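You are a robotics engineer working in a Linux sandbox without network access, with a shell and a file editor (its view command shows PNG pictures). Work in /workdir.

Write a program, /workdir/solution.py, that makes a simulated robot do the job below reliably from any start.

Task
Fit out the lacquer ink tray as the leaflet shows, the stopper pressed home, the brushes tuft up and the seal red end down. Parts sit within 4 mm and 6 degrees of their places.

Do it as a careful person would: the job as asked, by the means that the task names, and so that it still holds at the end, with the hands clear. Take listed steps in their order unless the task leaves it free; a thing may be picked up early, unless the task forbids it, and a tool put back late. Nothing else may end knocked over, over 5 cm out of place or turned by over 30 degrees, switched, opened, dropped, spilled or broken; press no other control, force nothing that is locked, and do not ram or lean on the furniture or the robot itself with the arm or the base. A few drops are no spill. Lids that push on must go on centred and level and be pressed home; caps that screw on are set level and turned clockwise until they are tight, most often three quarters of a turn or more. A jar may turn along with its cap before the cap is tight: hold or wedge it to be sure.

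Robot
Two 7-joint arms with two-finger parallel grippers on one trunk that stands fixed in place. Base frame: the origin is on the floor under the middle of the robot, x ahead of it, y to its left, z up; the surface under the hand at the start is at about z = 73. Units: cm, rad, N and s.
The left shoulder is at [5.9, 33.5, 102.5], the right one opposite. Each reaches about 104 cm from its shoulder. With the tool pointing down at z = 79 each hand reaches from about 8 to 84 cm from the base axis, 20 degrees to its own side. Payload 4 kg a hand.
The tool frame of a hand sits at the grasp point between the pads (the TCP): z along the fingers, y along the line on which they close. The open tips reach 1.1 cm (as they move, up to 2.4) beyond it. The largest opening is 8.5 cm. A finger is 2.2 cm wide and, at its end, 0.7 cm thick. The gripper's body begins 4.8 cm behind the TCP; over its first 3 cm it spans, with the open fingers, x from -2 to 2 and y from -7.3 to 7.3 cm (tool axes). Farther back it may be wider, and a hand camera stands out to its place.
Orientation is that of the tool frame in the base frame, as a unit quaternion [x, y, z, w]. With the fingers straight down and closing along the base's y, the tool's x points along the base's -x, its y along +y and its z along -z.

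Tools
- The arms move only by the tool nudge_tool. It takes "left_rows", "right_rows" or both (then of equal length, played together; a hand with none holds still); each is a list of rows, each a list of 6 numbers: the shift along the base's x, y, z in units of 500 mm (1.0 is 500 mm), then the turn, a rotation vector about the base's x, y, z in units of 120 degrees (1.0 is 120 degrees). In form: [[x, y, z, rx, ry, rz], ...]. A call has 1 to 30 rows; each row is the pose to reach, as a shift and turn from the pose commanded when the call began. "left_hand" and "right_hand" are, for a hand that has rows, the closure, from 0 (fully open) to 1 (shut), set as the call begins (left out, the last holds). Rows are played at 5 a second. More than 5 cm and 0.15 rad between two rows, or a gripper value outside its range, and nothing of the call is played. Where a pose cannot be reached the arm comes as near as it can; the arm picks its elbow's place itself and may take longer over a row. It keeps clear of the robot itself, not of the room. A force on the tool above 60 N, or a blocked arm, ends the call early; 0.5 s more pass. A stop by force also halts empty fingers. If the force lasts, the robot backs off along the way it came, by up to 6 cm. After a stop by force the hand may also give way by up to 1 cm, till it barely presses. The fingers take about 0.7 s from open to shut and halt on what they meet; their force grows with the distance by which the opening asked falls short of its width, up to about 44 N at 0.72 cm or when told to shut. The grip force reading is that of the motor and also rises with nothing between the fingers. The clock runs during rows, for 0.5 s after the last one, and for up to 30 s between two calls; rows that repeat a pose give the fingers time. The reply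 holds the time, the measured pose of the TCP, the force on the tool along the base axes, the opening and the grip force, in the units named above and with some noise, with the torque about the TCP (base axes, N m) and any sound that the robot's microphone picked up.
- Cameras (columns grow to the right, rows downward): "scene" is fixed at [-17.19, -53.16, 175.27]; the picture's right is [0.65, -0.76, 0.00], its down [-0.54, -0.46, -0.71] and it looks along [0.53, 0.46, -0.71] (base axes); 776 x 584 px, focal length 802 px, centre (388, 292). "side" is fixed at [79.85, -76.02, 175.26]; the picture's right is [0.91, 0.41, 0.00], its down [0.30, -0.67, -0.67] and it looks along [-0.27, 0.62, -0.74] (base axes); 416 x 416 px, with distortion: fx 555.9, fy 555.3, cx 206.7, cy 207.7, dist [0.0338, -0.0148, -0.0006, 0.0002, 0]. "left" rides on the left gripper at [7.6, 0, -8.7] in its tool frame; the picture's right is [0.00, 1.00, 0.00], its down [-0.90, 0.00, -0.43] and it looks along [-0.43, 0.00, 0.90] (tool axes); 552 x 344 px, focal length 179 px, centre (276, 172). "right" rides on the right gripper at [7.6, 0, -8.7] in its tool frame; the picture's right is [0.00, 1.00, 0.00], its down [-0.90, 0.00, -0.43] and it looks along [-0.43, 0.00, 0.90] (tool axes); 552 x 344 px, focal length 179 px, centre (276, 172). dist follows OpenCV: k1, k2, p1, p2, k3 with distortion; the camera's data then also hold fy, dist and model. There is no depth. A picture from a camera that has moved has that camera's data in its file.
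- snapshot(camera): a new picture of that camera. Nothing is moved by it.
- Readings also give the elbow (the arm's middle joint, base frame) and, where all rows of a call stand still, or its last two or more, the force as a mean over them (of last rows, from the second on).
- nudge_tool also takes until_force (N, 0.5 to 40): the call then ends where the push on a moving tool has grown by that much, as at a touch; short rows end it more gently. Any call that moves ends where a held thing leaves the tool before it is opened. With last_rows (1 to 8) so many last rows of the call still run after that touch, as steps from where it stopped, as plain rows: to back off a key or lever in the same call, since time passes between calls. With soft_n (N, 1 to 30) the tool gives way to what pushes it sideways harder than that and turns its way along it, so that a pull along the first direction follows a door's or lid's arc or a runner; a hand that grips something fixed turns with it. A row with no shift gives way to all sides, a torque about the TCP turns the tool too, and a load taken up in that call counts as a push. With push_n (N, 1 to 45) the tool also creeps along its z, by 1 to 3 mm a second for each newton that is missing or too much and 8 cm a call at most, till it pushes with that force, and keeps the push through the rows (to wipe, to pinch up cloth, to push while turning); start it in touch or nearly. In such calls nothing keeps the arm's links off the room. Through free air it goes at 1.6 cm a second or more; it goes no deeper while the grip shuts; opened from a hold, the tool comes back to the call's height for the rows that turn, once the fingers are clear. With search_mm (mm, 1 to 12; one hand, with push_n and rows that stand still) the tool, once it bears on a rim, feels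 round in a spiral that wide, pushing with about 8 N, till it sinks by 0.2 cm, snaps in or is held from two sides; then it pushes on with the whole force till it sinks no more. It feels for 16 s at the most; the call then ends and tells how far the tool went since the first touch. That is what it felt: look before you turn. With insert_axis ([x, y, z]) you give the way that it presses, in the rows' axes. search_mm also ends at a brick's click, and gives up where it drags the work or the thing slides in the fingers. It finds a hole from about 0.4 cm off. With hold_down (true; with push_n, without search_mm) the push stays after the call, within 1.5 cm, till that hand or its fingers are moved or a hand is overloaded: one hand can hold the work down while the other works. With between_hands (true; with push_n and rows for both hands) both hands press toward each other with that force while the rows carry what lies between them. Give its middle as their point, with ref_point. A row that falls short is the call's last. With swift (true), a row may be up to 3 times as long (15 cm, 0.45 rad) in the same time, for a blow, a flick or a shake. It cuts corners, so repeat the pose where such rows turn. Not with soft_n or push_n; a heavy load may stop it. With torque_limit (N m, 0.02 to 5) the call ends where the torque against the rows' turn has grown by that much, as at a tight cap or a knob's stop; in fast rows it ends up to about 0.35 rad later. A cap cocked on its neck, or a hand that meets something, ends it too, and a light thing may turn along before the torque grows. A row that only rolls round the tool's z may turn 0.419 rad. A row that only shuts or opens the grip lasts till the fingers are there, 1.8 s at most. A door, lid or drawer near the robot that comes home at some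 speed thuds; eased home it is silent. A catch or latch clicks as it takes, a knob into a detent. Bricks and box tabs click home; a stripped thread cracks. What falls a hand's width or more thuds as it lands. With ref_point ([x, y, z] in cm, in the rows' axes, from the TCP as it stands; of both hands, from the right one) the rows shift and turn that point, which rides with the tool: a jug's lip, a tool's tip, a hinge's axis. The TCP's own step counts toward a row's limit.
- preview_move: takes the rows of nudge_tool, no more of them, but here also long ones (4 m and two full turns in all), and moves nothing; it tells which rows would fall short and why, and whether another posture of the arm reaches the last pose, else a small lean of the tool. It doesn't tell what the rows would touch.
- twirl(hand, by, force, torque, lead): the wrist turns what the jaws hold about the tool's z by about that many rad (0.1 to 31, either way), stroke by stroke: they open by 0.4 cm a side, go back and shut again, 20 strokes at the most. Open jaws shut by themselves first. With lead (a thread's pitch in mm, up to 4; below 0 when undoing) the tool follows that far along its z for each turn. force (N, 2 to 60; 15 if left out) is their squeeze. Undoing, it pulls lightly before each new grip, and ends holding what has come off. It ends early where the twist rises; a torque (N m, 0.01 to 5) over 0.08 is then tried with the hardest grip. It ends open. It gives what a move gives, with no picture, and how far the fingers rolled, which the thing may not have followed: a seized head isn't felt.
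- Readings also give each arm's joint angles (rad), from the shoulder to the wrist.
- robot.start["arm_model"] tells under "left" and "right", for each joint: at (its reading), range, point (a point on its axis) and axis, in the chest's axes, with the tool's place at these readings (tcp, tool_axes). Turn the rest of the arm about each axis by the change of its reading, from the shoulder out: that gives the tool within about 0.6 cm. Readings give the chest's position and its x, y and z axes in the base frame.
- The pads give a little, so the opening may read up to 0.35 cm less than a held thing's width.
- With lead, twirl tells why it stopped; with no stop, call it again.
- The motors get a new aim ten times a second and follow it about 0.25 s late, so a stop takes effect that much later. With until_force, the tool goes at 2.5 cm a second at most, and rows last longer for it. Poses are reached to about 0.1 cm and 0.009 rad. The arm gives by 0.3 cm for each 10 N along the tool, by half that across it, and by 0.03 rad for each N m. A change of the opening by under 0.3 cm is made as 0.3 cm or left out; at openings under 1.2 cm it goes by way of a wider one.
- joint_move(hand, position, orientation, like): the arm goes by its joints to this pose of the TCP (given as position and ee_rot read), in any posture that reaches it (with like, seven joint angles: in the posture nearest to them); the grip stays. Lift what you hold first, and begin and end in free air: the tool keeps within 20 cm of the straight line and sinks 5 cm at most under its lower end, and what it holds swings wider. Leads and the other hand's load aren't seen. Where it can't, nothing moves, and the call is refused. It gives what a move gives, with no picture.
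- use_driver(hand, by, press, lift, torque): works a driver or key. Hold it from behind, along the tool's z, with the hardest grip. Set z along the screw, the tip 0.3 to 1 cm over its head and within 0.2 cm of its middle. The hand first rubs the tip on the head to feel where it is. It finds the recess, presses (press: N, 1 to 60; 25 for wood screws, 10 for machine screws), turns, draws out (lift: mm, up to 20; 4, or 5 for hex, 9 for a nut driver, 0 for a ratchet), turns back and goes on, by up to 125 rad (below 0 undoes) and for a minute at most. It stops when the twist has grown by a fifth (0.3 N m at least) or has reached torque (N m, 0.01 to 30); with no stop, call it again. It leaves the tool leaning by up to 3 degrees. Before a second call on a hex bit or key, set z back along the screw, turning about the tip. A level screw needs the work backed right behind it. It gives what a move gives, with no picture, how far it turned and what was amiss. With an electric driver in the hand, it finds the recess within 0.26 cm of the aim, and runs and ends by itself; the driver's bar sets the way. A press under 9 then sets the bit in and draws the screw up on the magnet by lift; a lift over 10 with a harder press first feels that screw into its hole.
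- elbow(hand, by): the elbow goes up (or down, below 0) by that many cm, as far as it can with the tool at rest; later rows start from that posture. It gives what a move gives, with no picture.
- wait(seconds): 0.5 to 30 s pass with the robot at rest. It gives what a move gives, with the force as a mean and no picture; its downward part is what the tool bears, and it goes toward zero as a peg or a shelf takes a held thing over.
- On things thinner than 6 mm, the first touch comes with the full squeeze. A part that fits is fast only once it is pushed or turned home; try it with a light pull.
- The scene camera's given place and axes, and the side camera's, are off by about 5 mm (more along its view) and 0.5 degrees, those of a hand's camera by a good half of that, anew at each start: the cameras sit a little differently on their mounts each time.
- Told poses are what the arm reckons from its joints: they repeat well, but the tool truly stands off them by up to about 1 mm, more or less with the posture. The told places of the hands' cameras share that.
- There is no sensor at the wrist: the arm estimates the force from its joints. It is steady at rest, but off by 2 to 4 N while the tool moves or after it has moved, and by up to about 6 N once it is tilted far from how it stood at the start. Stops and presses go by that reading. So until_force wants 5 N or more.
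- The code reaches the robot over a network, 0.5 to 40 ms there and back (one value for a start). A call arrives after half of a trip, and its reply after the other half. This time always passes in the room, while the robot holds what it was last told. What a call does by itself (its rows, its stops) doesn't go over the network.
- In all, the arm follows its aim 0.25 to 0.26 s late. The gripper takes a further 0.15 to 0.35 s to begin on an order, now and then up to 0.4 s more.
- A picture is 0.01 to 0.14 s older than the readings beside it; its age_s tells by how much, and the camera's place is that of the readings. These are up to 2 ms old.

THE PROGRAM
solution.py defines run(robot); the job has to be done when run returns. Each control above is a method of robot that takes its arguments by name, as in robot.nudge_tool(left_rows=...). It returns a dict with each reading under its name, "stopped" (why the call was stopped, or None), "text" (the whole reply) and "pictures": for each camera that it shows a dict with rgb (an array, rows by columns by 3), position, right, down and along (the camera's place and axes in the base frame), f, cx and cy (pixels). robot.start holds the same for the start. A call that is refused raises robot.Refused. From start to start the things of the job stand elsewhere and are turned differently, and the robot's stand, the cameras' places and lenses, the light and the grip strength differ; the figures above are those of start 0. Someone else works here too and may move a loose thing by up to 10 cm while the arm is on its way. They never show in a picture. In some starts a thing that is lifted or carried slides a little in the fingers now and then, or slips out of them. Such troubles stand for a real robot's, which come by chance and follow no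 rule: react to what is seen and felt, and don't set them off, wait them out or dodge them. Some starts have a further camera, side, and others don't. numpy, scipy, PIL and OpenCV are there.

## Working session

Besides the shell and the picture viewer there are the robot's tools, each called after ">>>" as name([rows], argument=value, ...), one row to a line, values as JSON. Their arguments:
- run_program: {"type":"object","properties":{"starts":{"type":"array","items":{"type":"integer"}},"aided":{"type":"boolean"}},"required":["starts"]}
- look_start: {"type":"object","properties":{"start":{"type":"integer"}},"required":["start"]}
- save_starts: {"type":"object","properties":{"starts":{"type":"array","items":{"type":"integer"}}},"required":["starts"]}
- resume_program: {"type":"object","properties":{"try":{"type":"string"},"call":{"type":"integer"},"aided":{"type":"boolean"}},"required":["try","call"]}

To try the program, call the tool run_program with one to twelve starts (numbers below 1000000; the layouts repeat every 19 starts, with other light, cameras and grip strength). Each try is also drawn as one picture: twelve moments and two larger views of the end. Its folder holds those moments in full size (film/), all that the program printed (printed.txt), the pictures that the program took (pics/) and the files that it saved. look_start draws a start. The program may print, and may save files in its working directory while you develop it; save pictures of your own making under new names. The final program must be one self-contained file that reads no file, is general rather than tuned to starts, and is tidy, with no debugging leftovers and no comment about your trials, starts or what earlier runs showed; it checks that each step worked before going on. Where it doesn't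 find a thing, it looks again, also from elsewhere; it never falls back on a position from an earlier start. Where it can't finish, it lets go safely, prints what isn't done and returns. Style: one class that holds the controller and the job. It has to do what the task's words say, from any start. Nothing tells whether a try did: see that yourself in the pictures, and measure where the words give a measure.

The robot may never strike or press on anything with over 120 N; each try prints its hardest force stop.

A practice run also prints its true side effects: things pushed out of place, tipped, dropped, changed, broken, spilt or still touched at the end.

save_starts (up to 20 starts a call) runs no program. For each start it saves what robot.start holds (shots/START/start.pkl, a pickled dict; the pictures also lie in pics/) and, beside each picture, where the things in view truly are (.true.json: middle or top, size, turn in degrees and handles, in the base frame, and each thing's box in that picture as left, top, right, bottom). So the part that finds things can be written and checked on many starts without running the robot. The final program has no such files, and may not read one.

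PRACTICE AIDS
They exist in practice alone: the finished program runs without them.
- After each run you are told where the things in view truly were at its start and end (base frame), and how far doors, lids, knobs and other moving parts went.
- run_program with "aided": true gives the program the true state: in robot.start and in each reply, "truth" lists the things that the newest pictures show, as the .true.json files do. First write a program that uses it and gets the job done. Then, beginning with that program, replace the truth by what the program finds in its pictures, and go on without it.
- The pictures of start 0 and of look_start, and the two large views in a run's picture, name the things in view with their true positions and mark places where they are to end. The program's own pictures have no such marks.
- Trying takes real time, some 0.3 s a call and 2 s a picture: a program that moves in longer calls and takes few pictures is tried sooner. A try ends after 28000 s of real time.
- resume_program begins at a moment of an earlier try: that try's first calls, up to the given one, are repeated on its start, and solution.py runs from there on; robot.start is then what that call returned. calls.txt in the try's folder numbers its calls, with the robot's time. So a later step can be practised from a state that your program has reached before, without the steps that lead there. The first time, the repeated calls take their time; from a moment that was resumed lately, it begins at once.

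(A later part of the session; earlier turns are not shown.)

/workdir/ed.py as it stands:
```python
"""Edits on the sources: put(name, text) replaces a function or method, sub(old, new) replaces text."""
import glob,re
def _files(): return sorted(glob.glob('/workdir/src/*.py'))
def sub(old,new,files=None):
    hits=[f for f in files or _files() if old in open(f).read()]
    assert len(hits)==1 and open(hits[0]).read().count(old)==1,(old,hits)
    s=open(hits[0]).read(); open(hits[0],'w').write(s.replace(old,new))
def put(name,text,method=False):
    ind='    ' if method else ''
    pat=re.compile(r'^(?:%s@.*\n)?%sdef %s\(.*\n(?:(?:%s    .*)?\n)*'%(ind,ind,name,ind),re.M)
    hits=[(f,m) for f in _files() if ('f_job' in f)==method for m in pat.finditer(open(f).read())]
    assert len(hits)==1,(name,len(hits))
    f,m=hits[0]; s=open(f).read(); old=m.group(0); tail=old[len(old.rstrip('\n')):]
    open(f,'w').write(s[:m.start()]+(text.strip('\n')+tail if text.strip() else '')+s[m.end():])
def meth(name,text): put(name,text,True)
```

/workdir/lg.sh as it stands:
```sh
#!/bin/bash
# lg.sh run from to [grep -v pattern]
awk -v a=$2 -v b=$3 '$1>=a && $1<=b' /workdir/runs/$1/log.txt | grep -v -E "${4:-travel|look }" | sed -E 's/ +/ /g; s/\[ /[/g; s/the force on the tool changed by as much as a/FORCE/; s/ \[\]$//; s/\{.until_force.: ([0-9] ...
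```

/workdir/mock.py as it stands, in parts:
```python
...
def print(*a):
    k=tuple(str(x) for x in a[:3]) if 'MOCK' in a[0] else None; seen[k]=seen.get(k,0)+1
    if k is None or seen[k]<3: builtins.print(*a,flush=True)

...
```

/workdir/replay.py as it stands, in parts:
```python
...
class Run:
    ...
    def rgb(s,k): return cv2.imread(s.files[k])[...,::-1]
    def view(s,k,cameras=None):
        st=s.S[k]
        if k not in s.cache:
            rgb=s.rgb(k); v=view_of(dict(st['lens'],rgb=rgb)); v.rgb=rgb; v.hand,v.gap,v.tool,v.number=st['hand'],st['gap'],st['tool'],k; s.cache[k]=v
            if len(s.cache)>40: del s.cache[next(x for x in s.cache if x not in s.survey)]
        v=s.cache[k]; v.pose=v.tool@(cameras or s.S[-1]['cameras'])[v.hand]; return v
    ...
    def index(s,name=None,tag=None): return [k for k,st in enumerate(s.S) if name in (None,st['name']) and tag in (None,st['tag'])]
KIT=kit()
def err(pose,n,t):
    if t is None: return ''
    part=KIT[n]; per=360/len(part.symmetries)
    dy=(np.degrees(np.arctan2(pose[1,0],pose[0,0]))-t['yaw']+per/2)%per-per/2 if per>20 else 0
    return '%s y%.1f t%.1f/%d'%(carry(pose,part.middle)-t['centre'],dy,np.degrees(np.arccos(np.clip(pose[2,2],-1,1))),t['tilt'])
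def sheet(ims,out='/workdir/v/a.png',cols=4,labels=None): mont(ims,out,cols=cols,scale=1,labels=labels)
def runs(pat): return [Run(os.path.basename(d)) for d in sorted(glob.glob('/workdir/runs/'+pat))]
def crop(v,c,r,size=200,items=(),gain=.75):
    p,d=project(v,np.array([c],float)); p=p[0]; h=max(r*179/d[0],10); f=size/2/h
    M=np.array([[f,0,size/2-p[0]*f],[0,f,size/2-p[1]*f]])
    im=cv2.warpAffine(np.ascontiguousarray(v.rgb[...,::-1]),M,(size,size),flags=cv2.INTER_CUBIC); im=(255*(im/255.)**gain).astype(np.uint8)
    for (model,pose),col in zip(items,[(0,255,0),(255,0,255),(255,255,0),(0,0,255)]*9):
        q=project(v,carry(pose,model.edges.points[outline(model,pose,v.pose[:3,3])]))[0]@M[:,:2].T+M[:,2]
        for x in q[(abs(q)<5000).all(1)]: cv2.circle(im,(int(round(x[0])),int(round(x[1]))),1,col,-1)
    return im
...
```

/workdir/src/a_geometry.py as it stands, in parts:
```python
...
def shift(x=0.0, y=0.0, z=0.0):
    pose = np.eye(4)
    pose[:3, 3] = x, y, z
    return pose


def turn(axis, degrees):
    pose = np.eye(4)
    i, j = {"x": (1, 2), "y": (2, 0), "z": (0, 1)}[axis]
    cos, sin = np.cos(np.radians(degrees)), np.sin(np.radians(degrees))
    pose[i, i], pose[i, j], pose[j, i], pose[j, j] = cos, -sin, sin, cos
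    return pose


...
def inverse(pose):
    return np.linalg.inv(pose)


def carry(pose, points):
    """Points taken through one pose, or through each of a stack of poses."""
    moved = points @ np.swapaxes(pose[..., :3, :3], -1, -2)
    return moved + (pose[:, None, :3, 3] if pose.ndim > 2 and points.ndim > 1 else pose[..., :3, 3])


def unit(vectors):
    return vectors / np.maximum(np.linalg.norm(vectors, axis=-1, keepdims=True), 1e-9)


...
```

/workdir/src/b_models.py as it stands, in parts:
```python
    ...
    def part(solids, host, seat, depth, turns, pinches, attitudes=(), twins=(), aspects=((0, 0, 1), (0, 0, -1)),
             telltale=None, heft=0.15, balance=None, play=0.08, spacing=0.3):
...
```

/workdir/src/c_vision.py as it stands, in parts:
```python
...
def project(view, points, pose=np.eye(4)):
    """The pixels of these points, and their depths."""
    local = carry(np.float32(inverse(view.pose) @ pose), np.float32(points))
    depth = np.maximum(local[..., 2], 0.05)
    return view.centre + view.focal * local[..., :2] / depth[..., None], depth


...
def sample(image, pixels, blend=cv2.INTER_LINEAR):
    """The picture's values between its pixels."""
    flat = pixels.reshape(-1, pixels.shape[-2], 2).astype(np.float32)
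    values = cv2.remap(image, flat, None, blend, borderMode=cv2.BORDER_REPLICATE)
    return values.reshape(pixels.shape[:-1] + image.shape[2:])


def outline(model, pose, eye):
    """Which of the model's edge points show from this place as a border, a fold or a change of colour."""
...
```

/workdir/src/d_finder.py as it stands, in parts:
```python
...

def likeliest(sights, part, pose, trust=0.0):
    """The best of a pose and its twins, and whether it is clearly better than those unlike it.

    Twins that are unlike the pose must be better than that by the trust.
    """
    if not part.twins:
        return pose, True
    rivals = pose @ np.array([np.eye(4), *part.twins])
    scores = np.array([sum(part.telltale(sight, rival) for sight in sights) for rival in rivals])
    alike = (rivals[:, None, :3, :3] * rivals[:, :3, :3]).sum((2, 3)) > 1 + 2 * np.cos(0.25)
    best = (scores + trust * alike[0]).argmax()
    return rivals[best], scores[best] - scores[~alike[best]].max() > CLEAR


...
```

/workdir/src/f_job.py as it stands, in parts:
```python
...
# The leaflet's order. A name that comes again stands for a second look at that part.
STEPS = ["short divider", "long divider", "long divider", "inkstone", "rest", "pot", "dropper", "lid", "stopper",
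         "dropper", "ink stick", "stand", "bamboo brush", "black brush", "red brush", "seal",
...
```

```bash
cd /workdir && sed -E 's/ +/ /g; s/\[ /[/g' runs/017_start45/log.txt
```

```text
 A F [0.3 -2.4 3.2] [0.3 -2.5 2.3] d [-1. 0. 0.] open tilt 0 f 0.1 s -0.0 z 83.2 | up tilt 0 f 0.1 s -0.0 z 83.2 | 
 A F [1.2 -1.6 2.5] [1.1 -1.7 2.1] d [0. 0. -1.] open tilt 0 f -0.1 s 0.0 z 83.2 | up tilt 0 f 0.0 s 0.0 z 83.2 | 
 B F [0.6 -1.4 3.2] [-0.1 -1. 1.3] d [0. 0. 2.] open tilt 3 f 0.3 s 0.2 z 83.3 | up tilt 3 f 0.3 s 0.2 z 83.3 | 
 D F [2.4 -4.1 2.7] [2.2 -3.6 2.2] d [0. 1. 0.] open tilt 0 f 0.0 s 0.1 z 83.2 | up tilt 0 f 0.0 s 0.1 z 83.2 | 
 E F [2.1 -2.6 2.5] [2.4 -2.5 1.7] d [0. 0. 1.] open tilt 2 f 0.0 s -0.2 z 83.3 | up tilt 2 f 0.0 s -0.2 z 83.3 | 
 A F [0.2 -2.8 1.2] [0.2 -1.9 0.1] d [1. -4. -2.] open tilt 0 f 0.1 s 0.1 z 83.2 | up tilt 0 f 0.0 s 0.1 z 83.2 | 
 A F [1.6 -2.2 3.8] [1.6 -2.2 3.3] d [0. 0. 0.] open tilt 2 f -0.0 s -0.2 z 83.3 | up tilt 2 f -0.0 s -0.2 z 83.3 | 
 B F [0.7 -2.7 3. ] [0.3 -2.8 1.4] d [-1. 3. 12.] open tilt 1 f -0.1 s 0.1 z 83.2 | up tilt 0 f 0.0 s 0.0 z 83.2 | 
 D F [0.2 -1.3 2.3] [0.4 -1.4 1.6] d [3. -3. 5.] open tilt 0 f 0.0 s 0.0 z 83.2 | up tilt 0 f 0.1 s 0.1 z 83.2 | 
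 E F [1.7 -2.8 1.4] [1.6 -2.8 -0.4] d [0. 0. -1.] open tilt 0 f 0.0 s 0.1 z 83.2 | up tilt 0 f 0.0 s 0.1 z 83.2 | 
 A F [1.7 -2. 1.7] [2.2 -1.3 0.8] d [-10. -1. -1.] open tilt 0 f 0.0 s 0.0 z 83.2 | up tilt 0 f 0.0 s 0.0 z 83.2 | 
 A F [0.5 -2.4 2.3] [0.3 -2.5 1.4] d [-6. 8. 2.] open tilt 0 f 0.1 s -0.0 z 83.2 | up tilt 0 f 0.0 s 0.0 z 83.2 | 
 B F [0.1 -1.2 3.6] [0.2 -1.9 1.4] d [2. 2. 13.] open tilt 0 f -0.1 s 0.0 z 83.2 | up tilt 0 f 0.0 s 0.0 z 83.2 | 
 D F [0.9 -3.2 1.6] [0.3 -3.1 0.4] d [6. 1. 5.] open tilt 1 f 0.1 s 0.1 z 83.3 | up tilt 0 f 0.0 s 0.1 z 83.2 | 
 E F [0.1 -2.2 0.7] [0.2 -2.1 0.3] d [0. 0. 1.] open tilt 0 f 0.0 s 0.0 z 83.2 | up tilt 0 f 0.0 s 0.0 z 83.2 | 
 A F [1. -3.3 2.2] [1.5 -3.6 1. ] d [-2. 8. 1.] open tilt 1 f 0.0 s 0.2 z 83.3 | up tilt 0 f 0.0 s 0.0 z 83.2 | 
 A F [0.9 -2.1 2.7] [0.8 -2.2 2.1] d [0. -1. 0.] open tilt 0 f 0.0 s 0.1 z 83.2 | up tilt 1 f -0.1 s 0.1 z 83.2 | 
 B F [0. -3.8 1.9] [0.3 -3.4 0.5] d [-1. 0. 13.] open tilt 0 f 0.0 s 0.0 z 83.2 | up tilt 0 f 0.0 s 0.0 z 83.2 | 
 D F [0.5 -3.6 3.4] [0.6 -3.5 2.9] d [0. 0. 0.] open tilt 2 f -0.0 s 0.2 z 83.3 | up tilt 2 f -0.0 s 0.2 z 83.3 | 
 E F [-0.1 -3.4 2.4] [-0.1 -4.3 0.9] d [-4. 2. 3.] open tilt 0 f 0.0 s 0.1 z 83.2 | up tilt 0 f 0.0 s 0.1 z 83.2 | 
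 A F [0.9 -1.3 2.3] [0.9 -1.6 1.9] d [0. 0. 0.] open tilt 1 f 0.0 s 0.0 z 83.2 | up tilt 0 f 0.0 s 0.0 z 83.2 | 
 A F [1.4 -4.5 2.4] [1.1 -4.3 1.6] d [0. 0. -1.] open tilt 1 f -0.1 s 0.1 z 83.3 | up tilt 0 f -0.1 s 0.0 z 83.2 | 
 B F [0. -2.7 2.8] [0.6 -2.6 1.3] d [-5. 3. 8.] open tilt 0 f 0.0 s 0.1 z 83.2 | up tilt 0 f 0.0 s 0.1 z 83.2 | 
 D F [-0.7 -4.5 2.5] [-0.1 -4.2 1.6] d [0. -3. 8.] open tilt 0 f 0.0 s 0.0 z 83.2 | up tilt 0 f 0.0 s 0.0 z 83.2 | 
 E F [0.9 -3.8 1.3] [0.9 -3.8 0.9] d [0. 0. 1.] open tilt 0 f 0.0 s 0.1 z 83.2 | up tilt 0 f 0.0 s 0.1 z 83.2 | 
```

```bash
cd /workdir && f() { W=150 ./lg.sh $1 $2 $3 "travel|look |trim|resolve" | sed -E 's/the force on the tool.*/FORCE/; s/load \[\]/L/; s/ gap .*//; s/ tilt/ t/; s/ yaw/ y/'; }; f 016_start51 125 166 | head -32; echo; f 016_start49 440 482 | head -30
```

```text
 125 L [-0. -0.01 0.03] [0.03 -2.97 0.16] err [0.83 0.14 0.72] y -0.1 t 3.1/1
 125 seat [0.7 0.7] [-0.03 0.01 0.08] [-0.11 -0.02 0.03] err [0.04 0.08 -0.03] y 0.1 t 0.0/0
 128 nudge r u6 [55.62 -0.55 78.31] F [-1.1, -1.4, 1.2]
 128 sunk to [0.02 0. 1.62]
 129 L [0. -0.01 0.04] [0.02 -4.18 0.12] err [0.84 0.1 0.66] y 0.3 t 1.2/4
 129 seat [0.63 0.72] [-0.25 0.03 0.08] [-0.11 -0.06 0.41] err [0.01 0.11 -0.03] y 0.5 t 0.0/0
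 134 nudge r u6 [55.18 -0.52 78.34] F [0.4, -2.3, 0.7]
 134 sunk to [-0.13 0. 1.63]
 135 L [0.04 -0.01 0.02] [0.01 -4.19 0.08] err [0.87 0.09 0.71] y 0.7 t 0.1/4
 135 seat [0.77 0.77] [0.01 -0.01 0.08] [-0.06 -0.08 -0.15] err [0.02 0.1 -0.03] y 0.4 t 0.0/0
 142 nudge r u6 [55.44 -0.51 78.31] F [1.2, -0.6, 0.4]
 142 sunk to [0.16 0.02 1.61]
 143 L [-0.02 -0.01 0.04] [-0. -3.49 0.04] err [0.75 0.12 0.72] y 0.4 t 0.7/4
 143 seat [0.74 0.74] [-0.01 -0.01 0.09] [-0.17 -0.1 0.07] err [0.01 0.08 -0.03] y 0.5 t 0.0/0
 147 nudge r u6 [55.4 -0.42 78.32] F [-0.2, -1.0, 2.1]
 147 sunk to [0.05 0.12 1.62]
 148 L [-0.01 -0.01 0.04] [0.05 -4.41 0.26] err [0.81 0.18 0.69] y 0.1 t 1.0/4
 148 seat [0.74 0.74] [0.02 0.02 0.07] [-0.14 -0.06 0.02] err [0.03 0.11 -0.03] y 0.5 t 0.0/0
 150 nudge r u6 [55.4 -0.64 78.32] F [-0.6, -0.3, 0.3]
 150 sunk to [0.04 -0.13 1.6 ]
 152 L [-0.03 -0.01 0.03] [-0.01 -2.53 0. ] err [0.79 0.08 0.77] y 0.7 t 2.0/3
 152 seat [0.75 0.75] [-0.02 -0. 0.08] [-0.01 -0.09 -0.11] err [0. 0.1 -0.03] y 0.4 t 0.0/0
 157 nudge r u6 [55.28 -0.5 78.33] F [0.1, -0.6, -1.1]
 157 sunk to [-0.11 0.03 1.65]
 158 L [0. -0. 0.03] [0. -3.03 0.02] err [0.8 0.08 0.74] y 0.6 t 0.2/4
 158 seat [0.76 0.77] [0.03 -0.02 0.1 ] [-0.19 -0.09 0.12] err [0.03 0.08 -0.03] y 0.5 t 0.0/0
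 164 nudge r u6 [55.66 -0.54 78.29] F [-0.1, -1.0, 0.1]
 164 sunk to [0.29 -0.01 1.6 ]
 165 L [-0. 0. 0.04] [0.02 -4.58 0.1 ] err [0.78 0.06 0.61] y 0.1 t 1.6/4
 165 seat [0.72 0.72] [-0.02 0.02 0.08] [-0.1 -0.07 -0.03] err [0.01 0.1 -0.03] y 0.5 t 0.0/0

 441 nudge l u6 [41.71 -9.45 80.6 ] F [0.5, 0.0, -0.3]
 441 sunk to [-0. 0.04 1.31]
 442 L [0.05 0.01 0.03] [0.01 0.39 -0.04] err [-0.07 0.02 0.12] y 0.5 t 0.4/1
 442 seat [0.54 0.64] [0.4 -0.04 0.02] [0.11 -0.03 -0.18] err [0.78 0.01 -0.03] y 0.0 t 0.0/0
 447 nudge l u6 [42.16 -9.52 80.53] F [-0.2, 0.9, -1.6]
 447 sunk to [-0. -0.03 1.28]
 448 L [0.02 -0. 0.06] [-0. -0.75 0.03] err [0.04 -0.01 0.12] y -0.1 t 0.9/2
 448 seat [0.42 0.62] [0.94 0.02 0.01] [0.11 -0.04 0.16] err [1.7 0.03 -0.03] y 0.2 t 0.0/0
 453 nudge l u6 [43.25 -9.43 80.61] F [-1.0, 2.0, -1.2]
 453 sunk to [0.16 0.05 1.34]
 455 L [0.03 0. 0.05] [-0.01 -1.89 -0.06] err [-0.02 -0. 0.06] y 0.5 t 1.4/2
 455 seat [0.38 0.51] [0.85 0.04 0.02] [0.11 -0.02 0.08] err [2.55 0.07 -0.03] y 0.3 t 0.0/0
 460 nudge l u6 [43.93 -9.38 80.65] F [-1.6, -0.1, 0.7]
 460 sunk to [-0.05 0.03 1.4 ]
 461 L [0.03 -0. 0.05] [-0.01 -1.97 -0.01] err [0.02 0.03 0.08] y 0.4 t 0.2/1
 461 seat [0.26 0.51] [1.31 -0.06 0.01] [0.06 -0.01 -0.24] err [3.88 0.01 -0.03] y 0.0 t 0.0/0
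 466 nudge l u6 [45.3 -9.64 80.69] F [-0.8, 1.7, 0.3]
 466 sunk to [0.02 -0.13 1.44]
 467 L [0.03 0. 0.05] [-0.02 -2.22 0.02] err [-0.01 -0.03 0.13] y 0.3 t 0.4/1
 467 seat [0.12 0.41] [1.38 0.07 0.01] [0.04 -0.01 -1.05] err [5.39 0.08 -0.03] y -1.0 t 0.0/0
 471 nudge l u6 [46.74 -9.26 80.72] F [-1.0, 1.7, -0.5]
 471 sunk to [0.05 0.17 1.47]
 472 L [0.03 0. 0.04] [-0.01 -1.95 -0.05] err [-0. 0.04 0.07] y 0.1 t 0.4/0
 472 seat [0.33 0.55] [1.05 -0.03 0.01] [0.04 -0.01 1.29] err [6.29 0.05 -0.03] y 0.3 t 0.0/0
 476 nudge l u6 [47.93 -9.47 80.7 ] F [0.4, 1.5, 2.4]
 476 sunk to [0.2 -0.03 1.46]
 477 L [0.03 0. 0.05] [-0. -2.02 -0.05] err [-0.02 0.04 0.08] y 0.5 t 0.1/0
 477 seat [0.36 0.52] [0.94 -0.04 0.01] [0.08 -0.01 -0.18] err [7.25 0.01 -0.03] y 0.1 t 0.0/0
 481 nudge l u6 [48.4 -9.52 80.71] F [-0.2, 0.7, -2.3]
 481 sunk to [-0.25 0.01 1.46]
```

```bash
cd /workdir && f() { W=170 ./lg.sh $1 $2 $3 "travel|look |trim|resolve" | sed -E 's/the force on the tool.*/FORCE/; s/load \[\]/L/; s/ tilt/ t/; s/ yaw/ y/'; }; f 016_start51 100 125 | head -14; f 016_start49 425 441;  cat > t_tmp.py <<'E'
from replay import *
ims=[]
def full(r,k,items):
    v=r.view(k); im=cv2.resize(np.ascontiguousarray(v.rgb[...,::-1]),None,fx=1.4,fy=1.4); im=(255*(im/255.)**.7).astype(np.uint8)
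    for (model,pose),col in zip(items,[(0,255,0),(255,0,255)]):
        for x in project(v,carry(pose,model.edges.points[outline(model,pose,v.pose[:3,3])]))[0]*1.4:
            if (abs(x)<5000).all(): cv2.circle(im,(int(x[0]),int(x[1])),1,col,-1)
    return im
for run,n,sel in(('016_start51','long divider',(0,2)),('016_start49','stand',(0,2))):
    r=Run(run); ks=r.index(n,'insert')
    for i in sel:
        k=ks[i]; st=r.S[k]; ims.append(full(r,k,[(KIT['tray'],r.S[k+1]['poses']['tray']),(KIT[n],st['tool']@r.S[k+1]['hold'])])); print(k,st['truth'][n])
sheet(ims,cols=2)
E
./py t_tmp.py | cut -c1-200
```

```text
 101 track long divider True [0.81 0.79 0.81 0.79 0.79] err [0.03 0.16 0.07] y -179.9 t 0.0/0
 109 track long divider True [0.81 0.85 0.83 0.85 0.85] err [0.03 0.09 0.13] y -0.1 t 2.0/0
 109 take long divider right cost 1.1 lean 16 gap 2.2 grasp [0.36 0. 2.79] [-0.26 0. -0.97] err [0.03 0.09 0.13] y -0.1 t 2.0/0
 112 nudge r u8 [74.12 -3.33 76.87] F [0.3, 1.3, 1.2] gap 2.21 0.0
 114 held 0.61 23.1 [1.0, 0.1, 0.0]
 119 L [0. -0.01 -0. ] [-0.1 1.74 -0.17] err [0.08 0.11 0.12] y 0.2 t 1.7/1
 119 seat [0.73 0.75] [-0.03 -0. 0.08] [-0.11 -0.07 0.02] err [0.05 0.05 -0.03] y 0.1 t 0.0/0
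 121 L [0.01 -0.01 -0.01] [-0.1 1.52 -0.16] err [0.05 0.14 0.12] y 0.0 t 0.2/1
 121 seat [0.71 0.71] [0.01 0.02 0.11] [-0.1 -0.12 -0. ] err [0.06 0.07 -0.03] y 0.1 t 0.0/0
 124 nudge r u6 [56.53 -0.47 78.15] F [-0.8, -0.8, 1.5] gap 0.61 22.8 FORCE
 124 sunk to [0.03 0.08 0.83]
 125 L [-0. -0.01 0.03] [0.03 -2.97 0.16] err [0.83 0.14 0.72] y -0.1 t 3.1/1
 125 seat [0.7 0.7] [-0.03 0.01 0.08] [-0.11 -0.02 0.03] err [0.04 0.08 -0.03] y 0.1 t 0.0/0
 426 track stand True [0.89 0.89 0.89 0.89 0.89] err [0.01 -0.01 0.04] y 0.1 t 0.1/0
 426 take stand left cost 1.7 lean 15 gap 5.4 grasp [0. 0.32 4.79] [-0. -0.26 -0.97] err [0.01 -0.01 0.04] y 0.1 t 0.1/0
 430 nudge l u8 [40.32 -17.95 78.67] F [-0.2, 0.2, 0.4] gap 5.4 0.1
 433 held 3.79 37.9 [-1.9, 0.9, -5.6]
 436 L [0.02 0.01 0.06] [-0.05 -0.04 0.15] err [-0.05 -0.01 0.04] y -0.3 t 0.2/0
 436 seat [0.52 0.56] [0.05 -0.03 0.02] [0.04 -0.08 -0.12] err [0.09 -0.02 -0.03] y 0.0 t 0.0/0
 438 L [0.02 0.01 0.06] [-0.05 0.26 0.16] err [0.01 0.05 0.02] y -0.3 t 0.1/0
 438 seat [0.54 0.61] [0.3 0.06 0.01] [0.07 -0.03 0.21] err [0.36 0.05 -0.03] y 0.2 t 0.0/0
 441 nudge l u6 [41.71 -9.45 80.6 ] F [0.5, 0.0, -0.3] gap 3.79 37.0 FORCE
 441 sunk to [-0. 0.04 1.31]
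19 {'name': 'long divider', 'centre': [56.0, -0.6, 79.1], 'size': [18.0, 0.6, 1.4], 'yaw': 0.0, 'tilt': 1, 'foot_top_z': [78.4, 79.9]}
21 {'name': 'long divider', 'centre': [56.0, -0.6, 76.7], 'size': [18.0, 0.6, 1.4], 'yaw': 0.0, 'tilt': 1, 'foot_top_z': [75.9, 77.6]}
65 {'name': 'walnut brush stand', 'centre': [41.1, -9.4, 80.1], 'size': [3.8, 17.0, 3.6], 'yaw': -90.0, 'tilt': 0, 'foot_top_z': [78.3, 81.9]}
67 {'name': 'walnut brush stand', 'centre': [41.5, -9.5, 78.3], 'size': [3.8, 17.0, 3.6], 'yaw': -90.0, 'tilt': 1, 'foot_top_z': [76.3, 80.3]}
```

View /workdir/v/a.png

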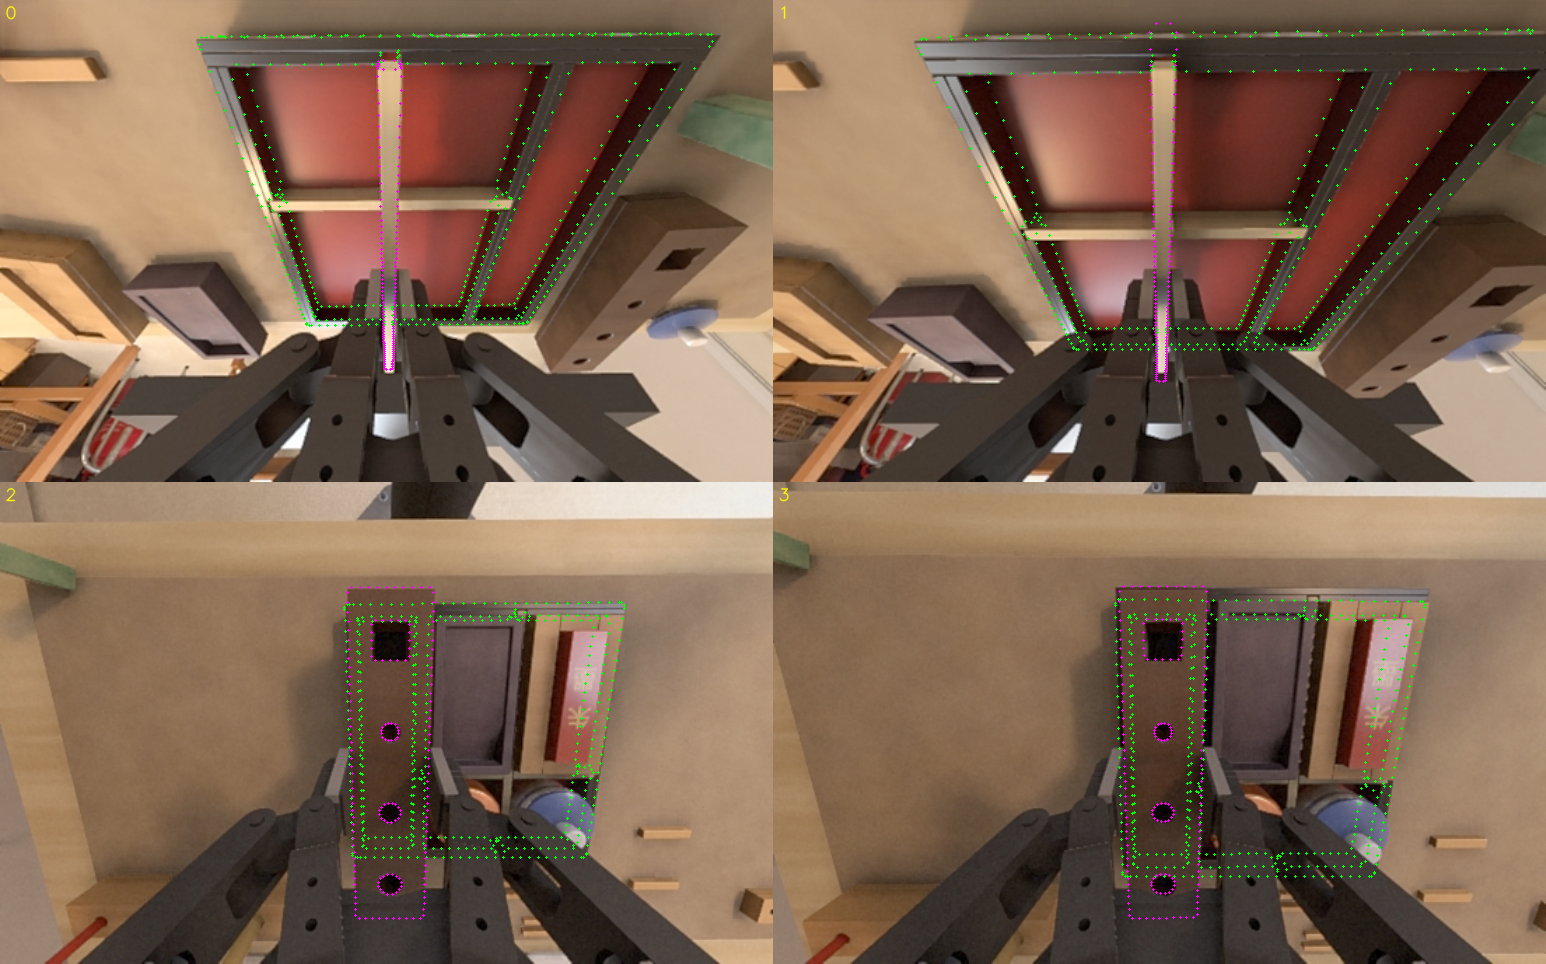

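```bash
cd /workdir && W=230 ./lg.sh 016_start53 700 725 "look |trim|resolve| seat " | head -20; f() { W=150 ./lg.sh $1 $2 $3 "travel|look |trim|resolve|nudge" | sed -E 's/the force on the tool.*/FORCE/; s/load \[\]/L/; s/ tilt/ t/; s/ yaw 0.0//; s/ yaw/ y/'; }; f 016_start37 708 790 | head -34; f 016_start37 925 962 | grep -E "black|sunk| L "
```

```text
 702 seated seal True [0.83 0.81] misfit 0.17 err [-0.13 0.07 0.07] yaw -0.7 tilt 0.1/0
 702 === attempt inkstone
 706 travel r [52.73 6.16 84.75] [0.17 -0.3 -0.94] miss [-0.01 0.01 0.03] [1. -8. -2.] q [0.76 0.99 -0.25 0.99 0.54 1.35 1.02] [0.67 1.39 0.95] c 0.0
 706 seated inkstone True [0.81 0.79] misfit 0.11 err [-0.05 0.01 0.02] yaw 0.0 tilt 0.2/0
 706 === attempt lid
 711 travel r [69.13 12.43 80.55] [0.34 0. -0.94] miss [-0.01 0.01 -0.12] [1. 5. 8.] q [0.6 1.23 -0.44 0.63 0.72 1.12 2.17] [0.65 1.1 2.2 ] c 0.0
 711 seated lid True [0.88 0.89] misfit 0.18 err [-0. 0.03 0.09] yaw 0.0 tilt 0.0/0
 711 === attempt dropper
 711 !! no sweep dropper 
 711 from [69.14 12.42 80.67] [0.35 -0. -0.94] [0.6, 1.23, -0.44, 0.63, 0.723, 1.121, 2.173] to [61.63 8.79 82.15] [0. 0. -1.]
 722 joint r {} [50.02 -25.04 107.01] F [-1.2, -2.0, 1.1] gap 4.96 0.1
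 722 !! no sweep dropper 
 722 from [50.02 -25.04 107.01] [0. -0. -1.] [-0.278, 0.41, -0.705, 1.365, 0.265, 1.457, 1.157] to [61.63 8.79 82.15] [0. 0. -1.]
 722 !! FAIL dropper the arm does not get there
 723 === attempt dropper
 723 !! no sweep dropper 
 723 from [49.98 -25.02 110.04] [0. -0. -1.] [-0.267, 0.398, -0.705, 1.281, 0.257, 1.548, 1.169] to [61.63 8.79 82.15] [0. 0. -1.]
 725 joint r {} [50.05 -25. 107.05] F [-0.3, -1.2, 1.7] gap 4.96 0.1
 725 !! no sweep dropper 
 725 from [50.05 -25. 107.05] [0. -0. -1.] [-0.274, 0.408, -0.698, 1.365, 0.264, 1.457, 1.161] to [61.63 8.79 82.15] [0. 0. -1.]
 708 track black brush True [0.59 0.55 0.59 0.55 0.55] err [-0.01 -0.03 0.08] t 3.3/3
 708 seat [0.77 0.77] [0.11 -0.01 0.02] [0.07 0.06 0.22] err [0.06 -0.08 0.03] y 0.2 t 0.0/0
 708 seated black brush False [0.19 0.49] misfit 0.88 err [-0.01 -0.03 0.08] t 3.3/3
 708 !! unseated black brush
 728 track black brush True [0.49 0.5 0.49 0.5 0.5 ] err [-0. -0.03 -0.15] t 2.9/3
 728 take black brush right cost 2.1 lean 46 gap 2.6 grasp [-1.45 0. 7.2 ] [0.71 0. -0.71] err [-0. -0.03 -0.15] t 2.9/3
 742 held 0.99 38.2 [0.7, 0.1, -0.1]
 746 L [0.23 -0.02 0.24] [0.08 -0.06 -0.07] err [0.02 -0.06 -0.5 ] t 0.1/1
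 746 !! slid black brush [0.23 -0.02 0.24] -0.1
 746 seat [0.43 0.43] [-0.12 0.01 0.02] [0.08 -0.02 -0.26] err [0.04 -0.06 0.03] y -0.0 t 0.0/0
 746 L [0. -0.01 0.01] [0.06 -0.21 -0.06] err [0.02 -0.06 -0.5 ] t 0.2/1
 746 seat [0.41 0.42] [-0.06 0. 0.01] [0.08 -0.02 -0.05] err [-0.02 -0.05 0.03] y -0.1 t 0.0/0
 751 sunk to [0.02 0.03 2.2 ]
 752 L [-0.03 -0.01 -0. ] [0.05 -1.46 -0.06] err [0.05 -0.94 0.05] t 1.5/1
 752 seat [0.43 0.43] [0.05 0. 0.01] [0.09 -0.01 -0.13] err [0.04 -0.04 0.03] y -0.2 t 0.0/0
 756 sunk to [0.02 -0.01 2.77]
 757 L [0.04 -0.02 0.01] [0.05 1.61 -0.06] err [-0.02 -0.81 0.07] t 1.6/0
 757 seat [0.41 0.41] [0.01 0.03 0.03] [0.13 -0.02 0.17] err [0.05 -0.02 0.03] y -0.0 t 0.0/0
 762 sunk to [0.04 0.06 2.67]
 763 L [0.01 0.02 0. ] [-0.01 0.56 0.03] err [-0.04 -0.93 0.04] t 0.6/1
 763 seat [0.46 0.46] [-0.01 -0.02 0.03] [0.09 -0.03 -0.06] err [0.04 -0.03 0.03] y -0.1 t 0.0/0
 771 sunk to [0.06 -0.04 2.71]
 772 L [-0. 0.01 0. ] [-0.01 -0.48 0.02] err [-0.01 -1.04 0.07] t 0.4/1
 772 seat [0.43 0.43] [0. 0. 0.03] [0.15 -0. 0.1 ] err [0.05 -0.03 0.03] t 0.0/0
 776 sunk to [0.13 0.02 2.71]
 777 L [0.04 -0. 0.01] [-0. 1.39 0. ] err [0.02 -1.03 -0.01] t 1.5/1
 777 seat [0.47 0.47] [0.01 -0.02 0.02] [0.14 -0.03 -0.26] err [0.06 -0.04 0.03] y -0.2 t 0.0/0
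 782 sunk to [-0.08 0.06 2.69]
 783 L [-0. -0.01 0. ] [0.01 -0.14 -0.02] err [-0.03 -1.02 0.04] t 0.2/2
 783 seat [0.47 0.47] [-0. -0.01 0.02] [0.1 0.01 0.18] err [0.05 -0.06 0.03] y -0.1 t 0.0/0
 786 sunk to [0.06 0.26 2.72]
 787 L [-0.02 -0. -0. ] [0.03 -0.97 -0.04] err [-0. -1.12 0.01] t 1.2/2
 787 seat [0.48 0.48] [0.04 0.02 0.02] [0.1 -0.05 0.07] err [0.09 -0.03 0.03] t 0.0/0
 935 L [0.15 0.02 0.17] [-0.04 -0.94 0.04] err [0.01 -0.04 0.04] t 0.9/1
 935 !! slid black brush [0.15 0.02 0.17] -0.9
 936 L [-0.01 0.01 0. ] [-0.02 -0.96 0.02] err [-0.02 -0.02 0.04] t 0.3/1
 944 sunk to [-0.01 0.02 -0.06]
 946 seated black brush False [0.43 0.59] misfit 0.33 err [-0.03 0.07 0.02] t 0.2/0
 946 !! unseated black brush
 946 === attempt black brush
 951 track black brush True [0.51 0.49 0.49 0.49 0.49] err [-0.01 0.13 0.18] t 1.4/0
 951 seated black brush True [0.43 0.44] misfit 0.17 err [-0. 0.04 0.1 ] t 0.1/0
```

```bash
cd /workdir && cat > t_tmp.py <<'E'
from replay import *
ims=[]
for run,lo in (('016_start37',740),('016_start37',570),('016_start38',550)):
  r=Run(run); ks=[k for k in r.index('black brush','insert') if r.S[k]['t']>lo][:4 if lo==740 else 2]
  for k in ks:
    st=r.S[k]; v=r.view(k); P=r.S[k+1]['poses']
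    seat=P['stand']@KIT['black brush'].seat
    pose=st['tool']@r.S[k+1]['hold']
    ims.append(crop(v,carry(seat,np.array([0,0,4.5])),4.0,380,[(KIT['stand'],P['stand']),(KIT['black brush'],pose)],gain=.6))
    print(k,err(pose,'black brush',st['truth']['black brush']),st['tool'][:3,2])
sheet(ims)
E
./py t_tmp.py
```

```text
102 [ 0.02 -0.06 -0.5 ] y0.0 t0.1/1 [-0.    0.7  -0.71]
103 [ 0.02 -0.91  0.03] y0.0 t0.2/1 [-0.    0.7  -0.71]
104 [ 0.05 -0.86 -0.  ] y0.0 t1.5/1 [ 0.    0.7  -0.71]
105 [-0.02 -0.91  0.13] y0.0 t1.6/0 [ 0.    0.68 -0.73]
79 [ 0.11 -0.18  0.13] y0.0 t2.1/1 [ 0.35 -0.35 -0.87]
80 [-0.11  0.02  0.1 ] y0.0 t2.6/2 [ 0.38 -0.38 -0.85]
77 [ 0.25  0.1  -0.51] y0.0 t1.4/0 [ 0.36  0.35 -0.87]
78 [-0.04 -0.21 -0.01] y0.0 t0.3/1 [ 0.34  0.34 -0.88]
```

View /workdir/v/a.png

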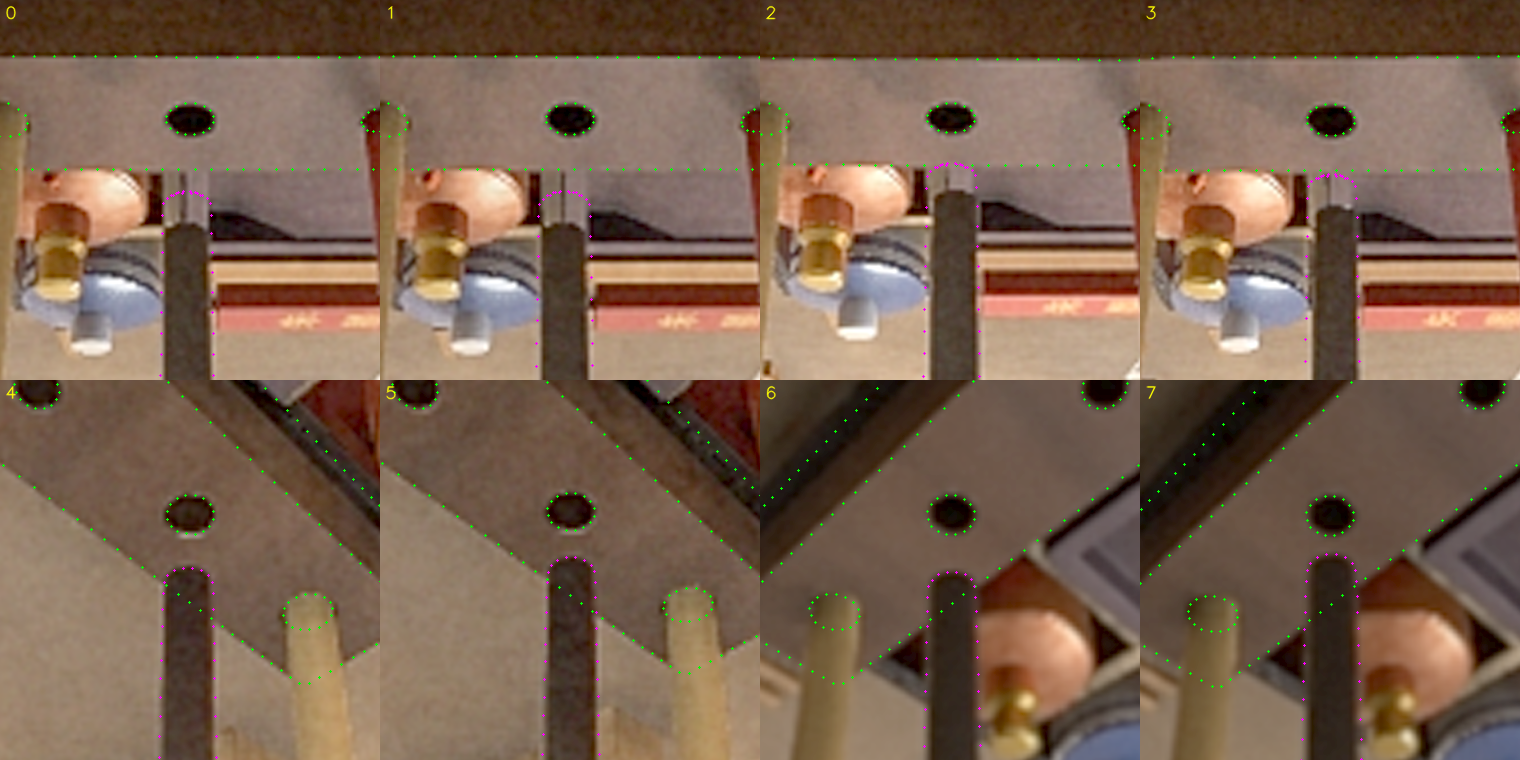

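```bash
cd /workdir && cat > t_tmp.py <<'E'
from ed import *
sub('''def likeliest(sights, part, pose, trust=0.0):''','''def overhang(view, rod, pose):
    """How far below its noted foot a rod seems to end: at the first step away from its own colour."""
    toward = unit(carry(inverse(pose), view.pose[:3, 3]) * (1, 1, 0))
    reaches = np.arange(-2.4, 3.2, 0.03)
    lanes = np.array([carry(turn("z", bearing), toward) for bearing in (-20, 0, 20)]) * (rod.size[0] / 2 - 0.04)
    points = lanes[:, None] + np.outer(0.04 - reaches, (0, 0, 1))
    colours = sample(view.colours, project(view, points, pose)[0]).mean(0) * (1, 2, 2)
    steps = np.linalg.norm(np.roll(colours, 4, 0) - np.roll(colours, -4, 0), axis=1)
    foreign = np.maximum(np.linalg.norm(colours - np.median(colours[reaches < -1.2], 0), axis=1) - 0.25, 0)
    scores = np.tanh(steps / 0.25) - 0.1 * np.roll(np.minimum(foreign, 0.3).cumsum(), 8) - 0.35 * np.tanh(abs(reaches))
    peaks = (steps >= np.maximum(np.roll(steps, 1), np.roll(steps, -1))) & (reaches > -1.2) & (reaches < 2.9) & (scores > 0.1)
    return reaches[peaks][scores[peaks].argmax()] if peaks.any() else 0.0


def likeliest(sights, part, pose, trust=0.0):''')
E
./py t_tmp.py; cat > t_foot.py <<'E'
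from replay import *
import sys
ims=[];labels=[];rows=[]
for r in runs(sys.argv[1]):
  if not os.path.exists(r.dir+'/states.pkl'): continue
  for k,st in enumerate(r.S):
    n=st['held']
    if not n or 'brush' not in n or st['tag']!='insert': continue
    if r.S[k-1]['tag']!='insert': first=k; g=st['grasp']
    if k-first>1: continue
    v=r.view(k); pose=st['tool']@g; part=KIT[n]
    o=overhang(v,part,pose); t=st['truth'][n]; e=carry(pose,part.middle)-t['centre']; ray=v.pose[:3,3]-pose[:3,3]
    exp=e[2]-(e[:2]@ray[:2])*ray[2]/(ray[:2]@ray[:2])
    rows.append((n[:2],o,exp,k-first))
    if abs(o-exp)>.25 or abs(o)>.3:
        ims.append(crop(v,pose[:3,3],2.5,190,[(part,shift(z=-o)@pose)],gain=.6)); labels.append('%s %d %.2f %.2f'%(r.name[2]+r.name[9:],k,o,exp))
  r.cache.clear()
for n in ('ba','bl','re'):
    a=np.array([x[1:] for x in rows if x[0]==n]); print(n,len(a),'median o %.2f  o-exp median %.2f mad %.2f'%(np.median(a[:,0]),np.median(a[:,0]-a[:,1]),np.median(abs(a[:,0]-a[:,1]-np.median(a[:,0]-a[:,1])))),'zeros',(a[:,0]==0).sum())
sheet(ims[:48],cols=8,labels=labels[:48])
E
./py t_foot.py '01[456]*'
```

```text
ba 44 median o 0.03  o-exp median 0.05 mad 0.10 zeros 0
bl 48 median o 0.04  o-exp median -0.06 mad 0.10 zeros 0
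re 44 median o -0.05  o-exp median -0.07 mad 0.09 zeros 0
```

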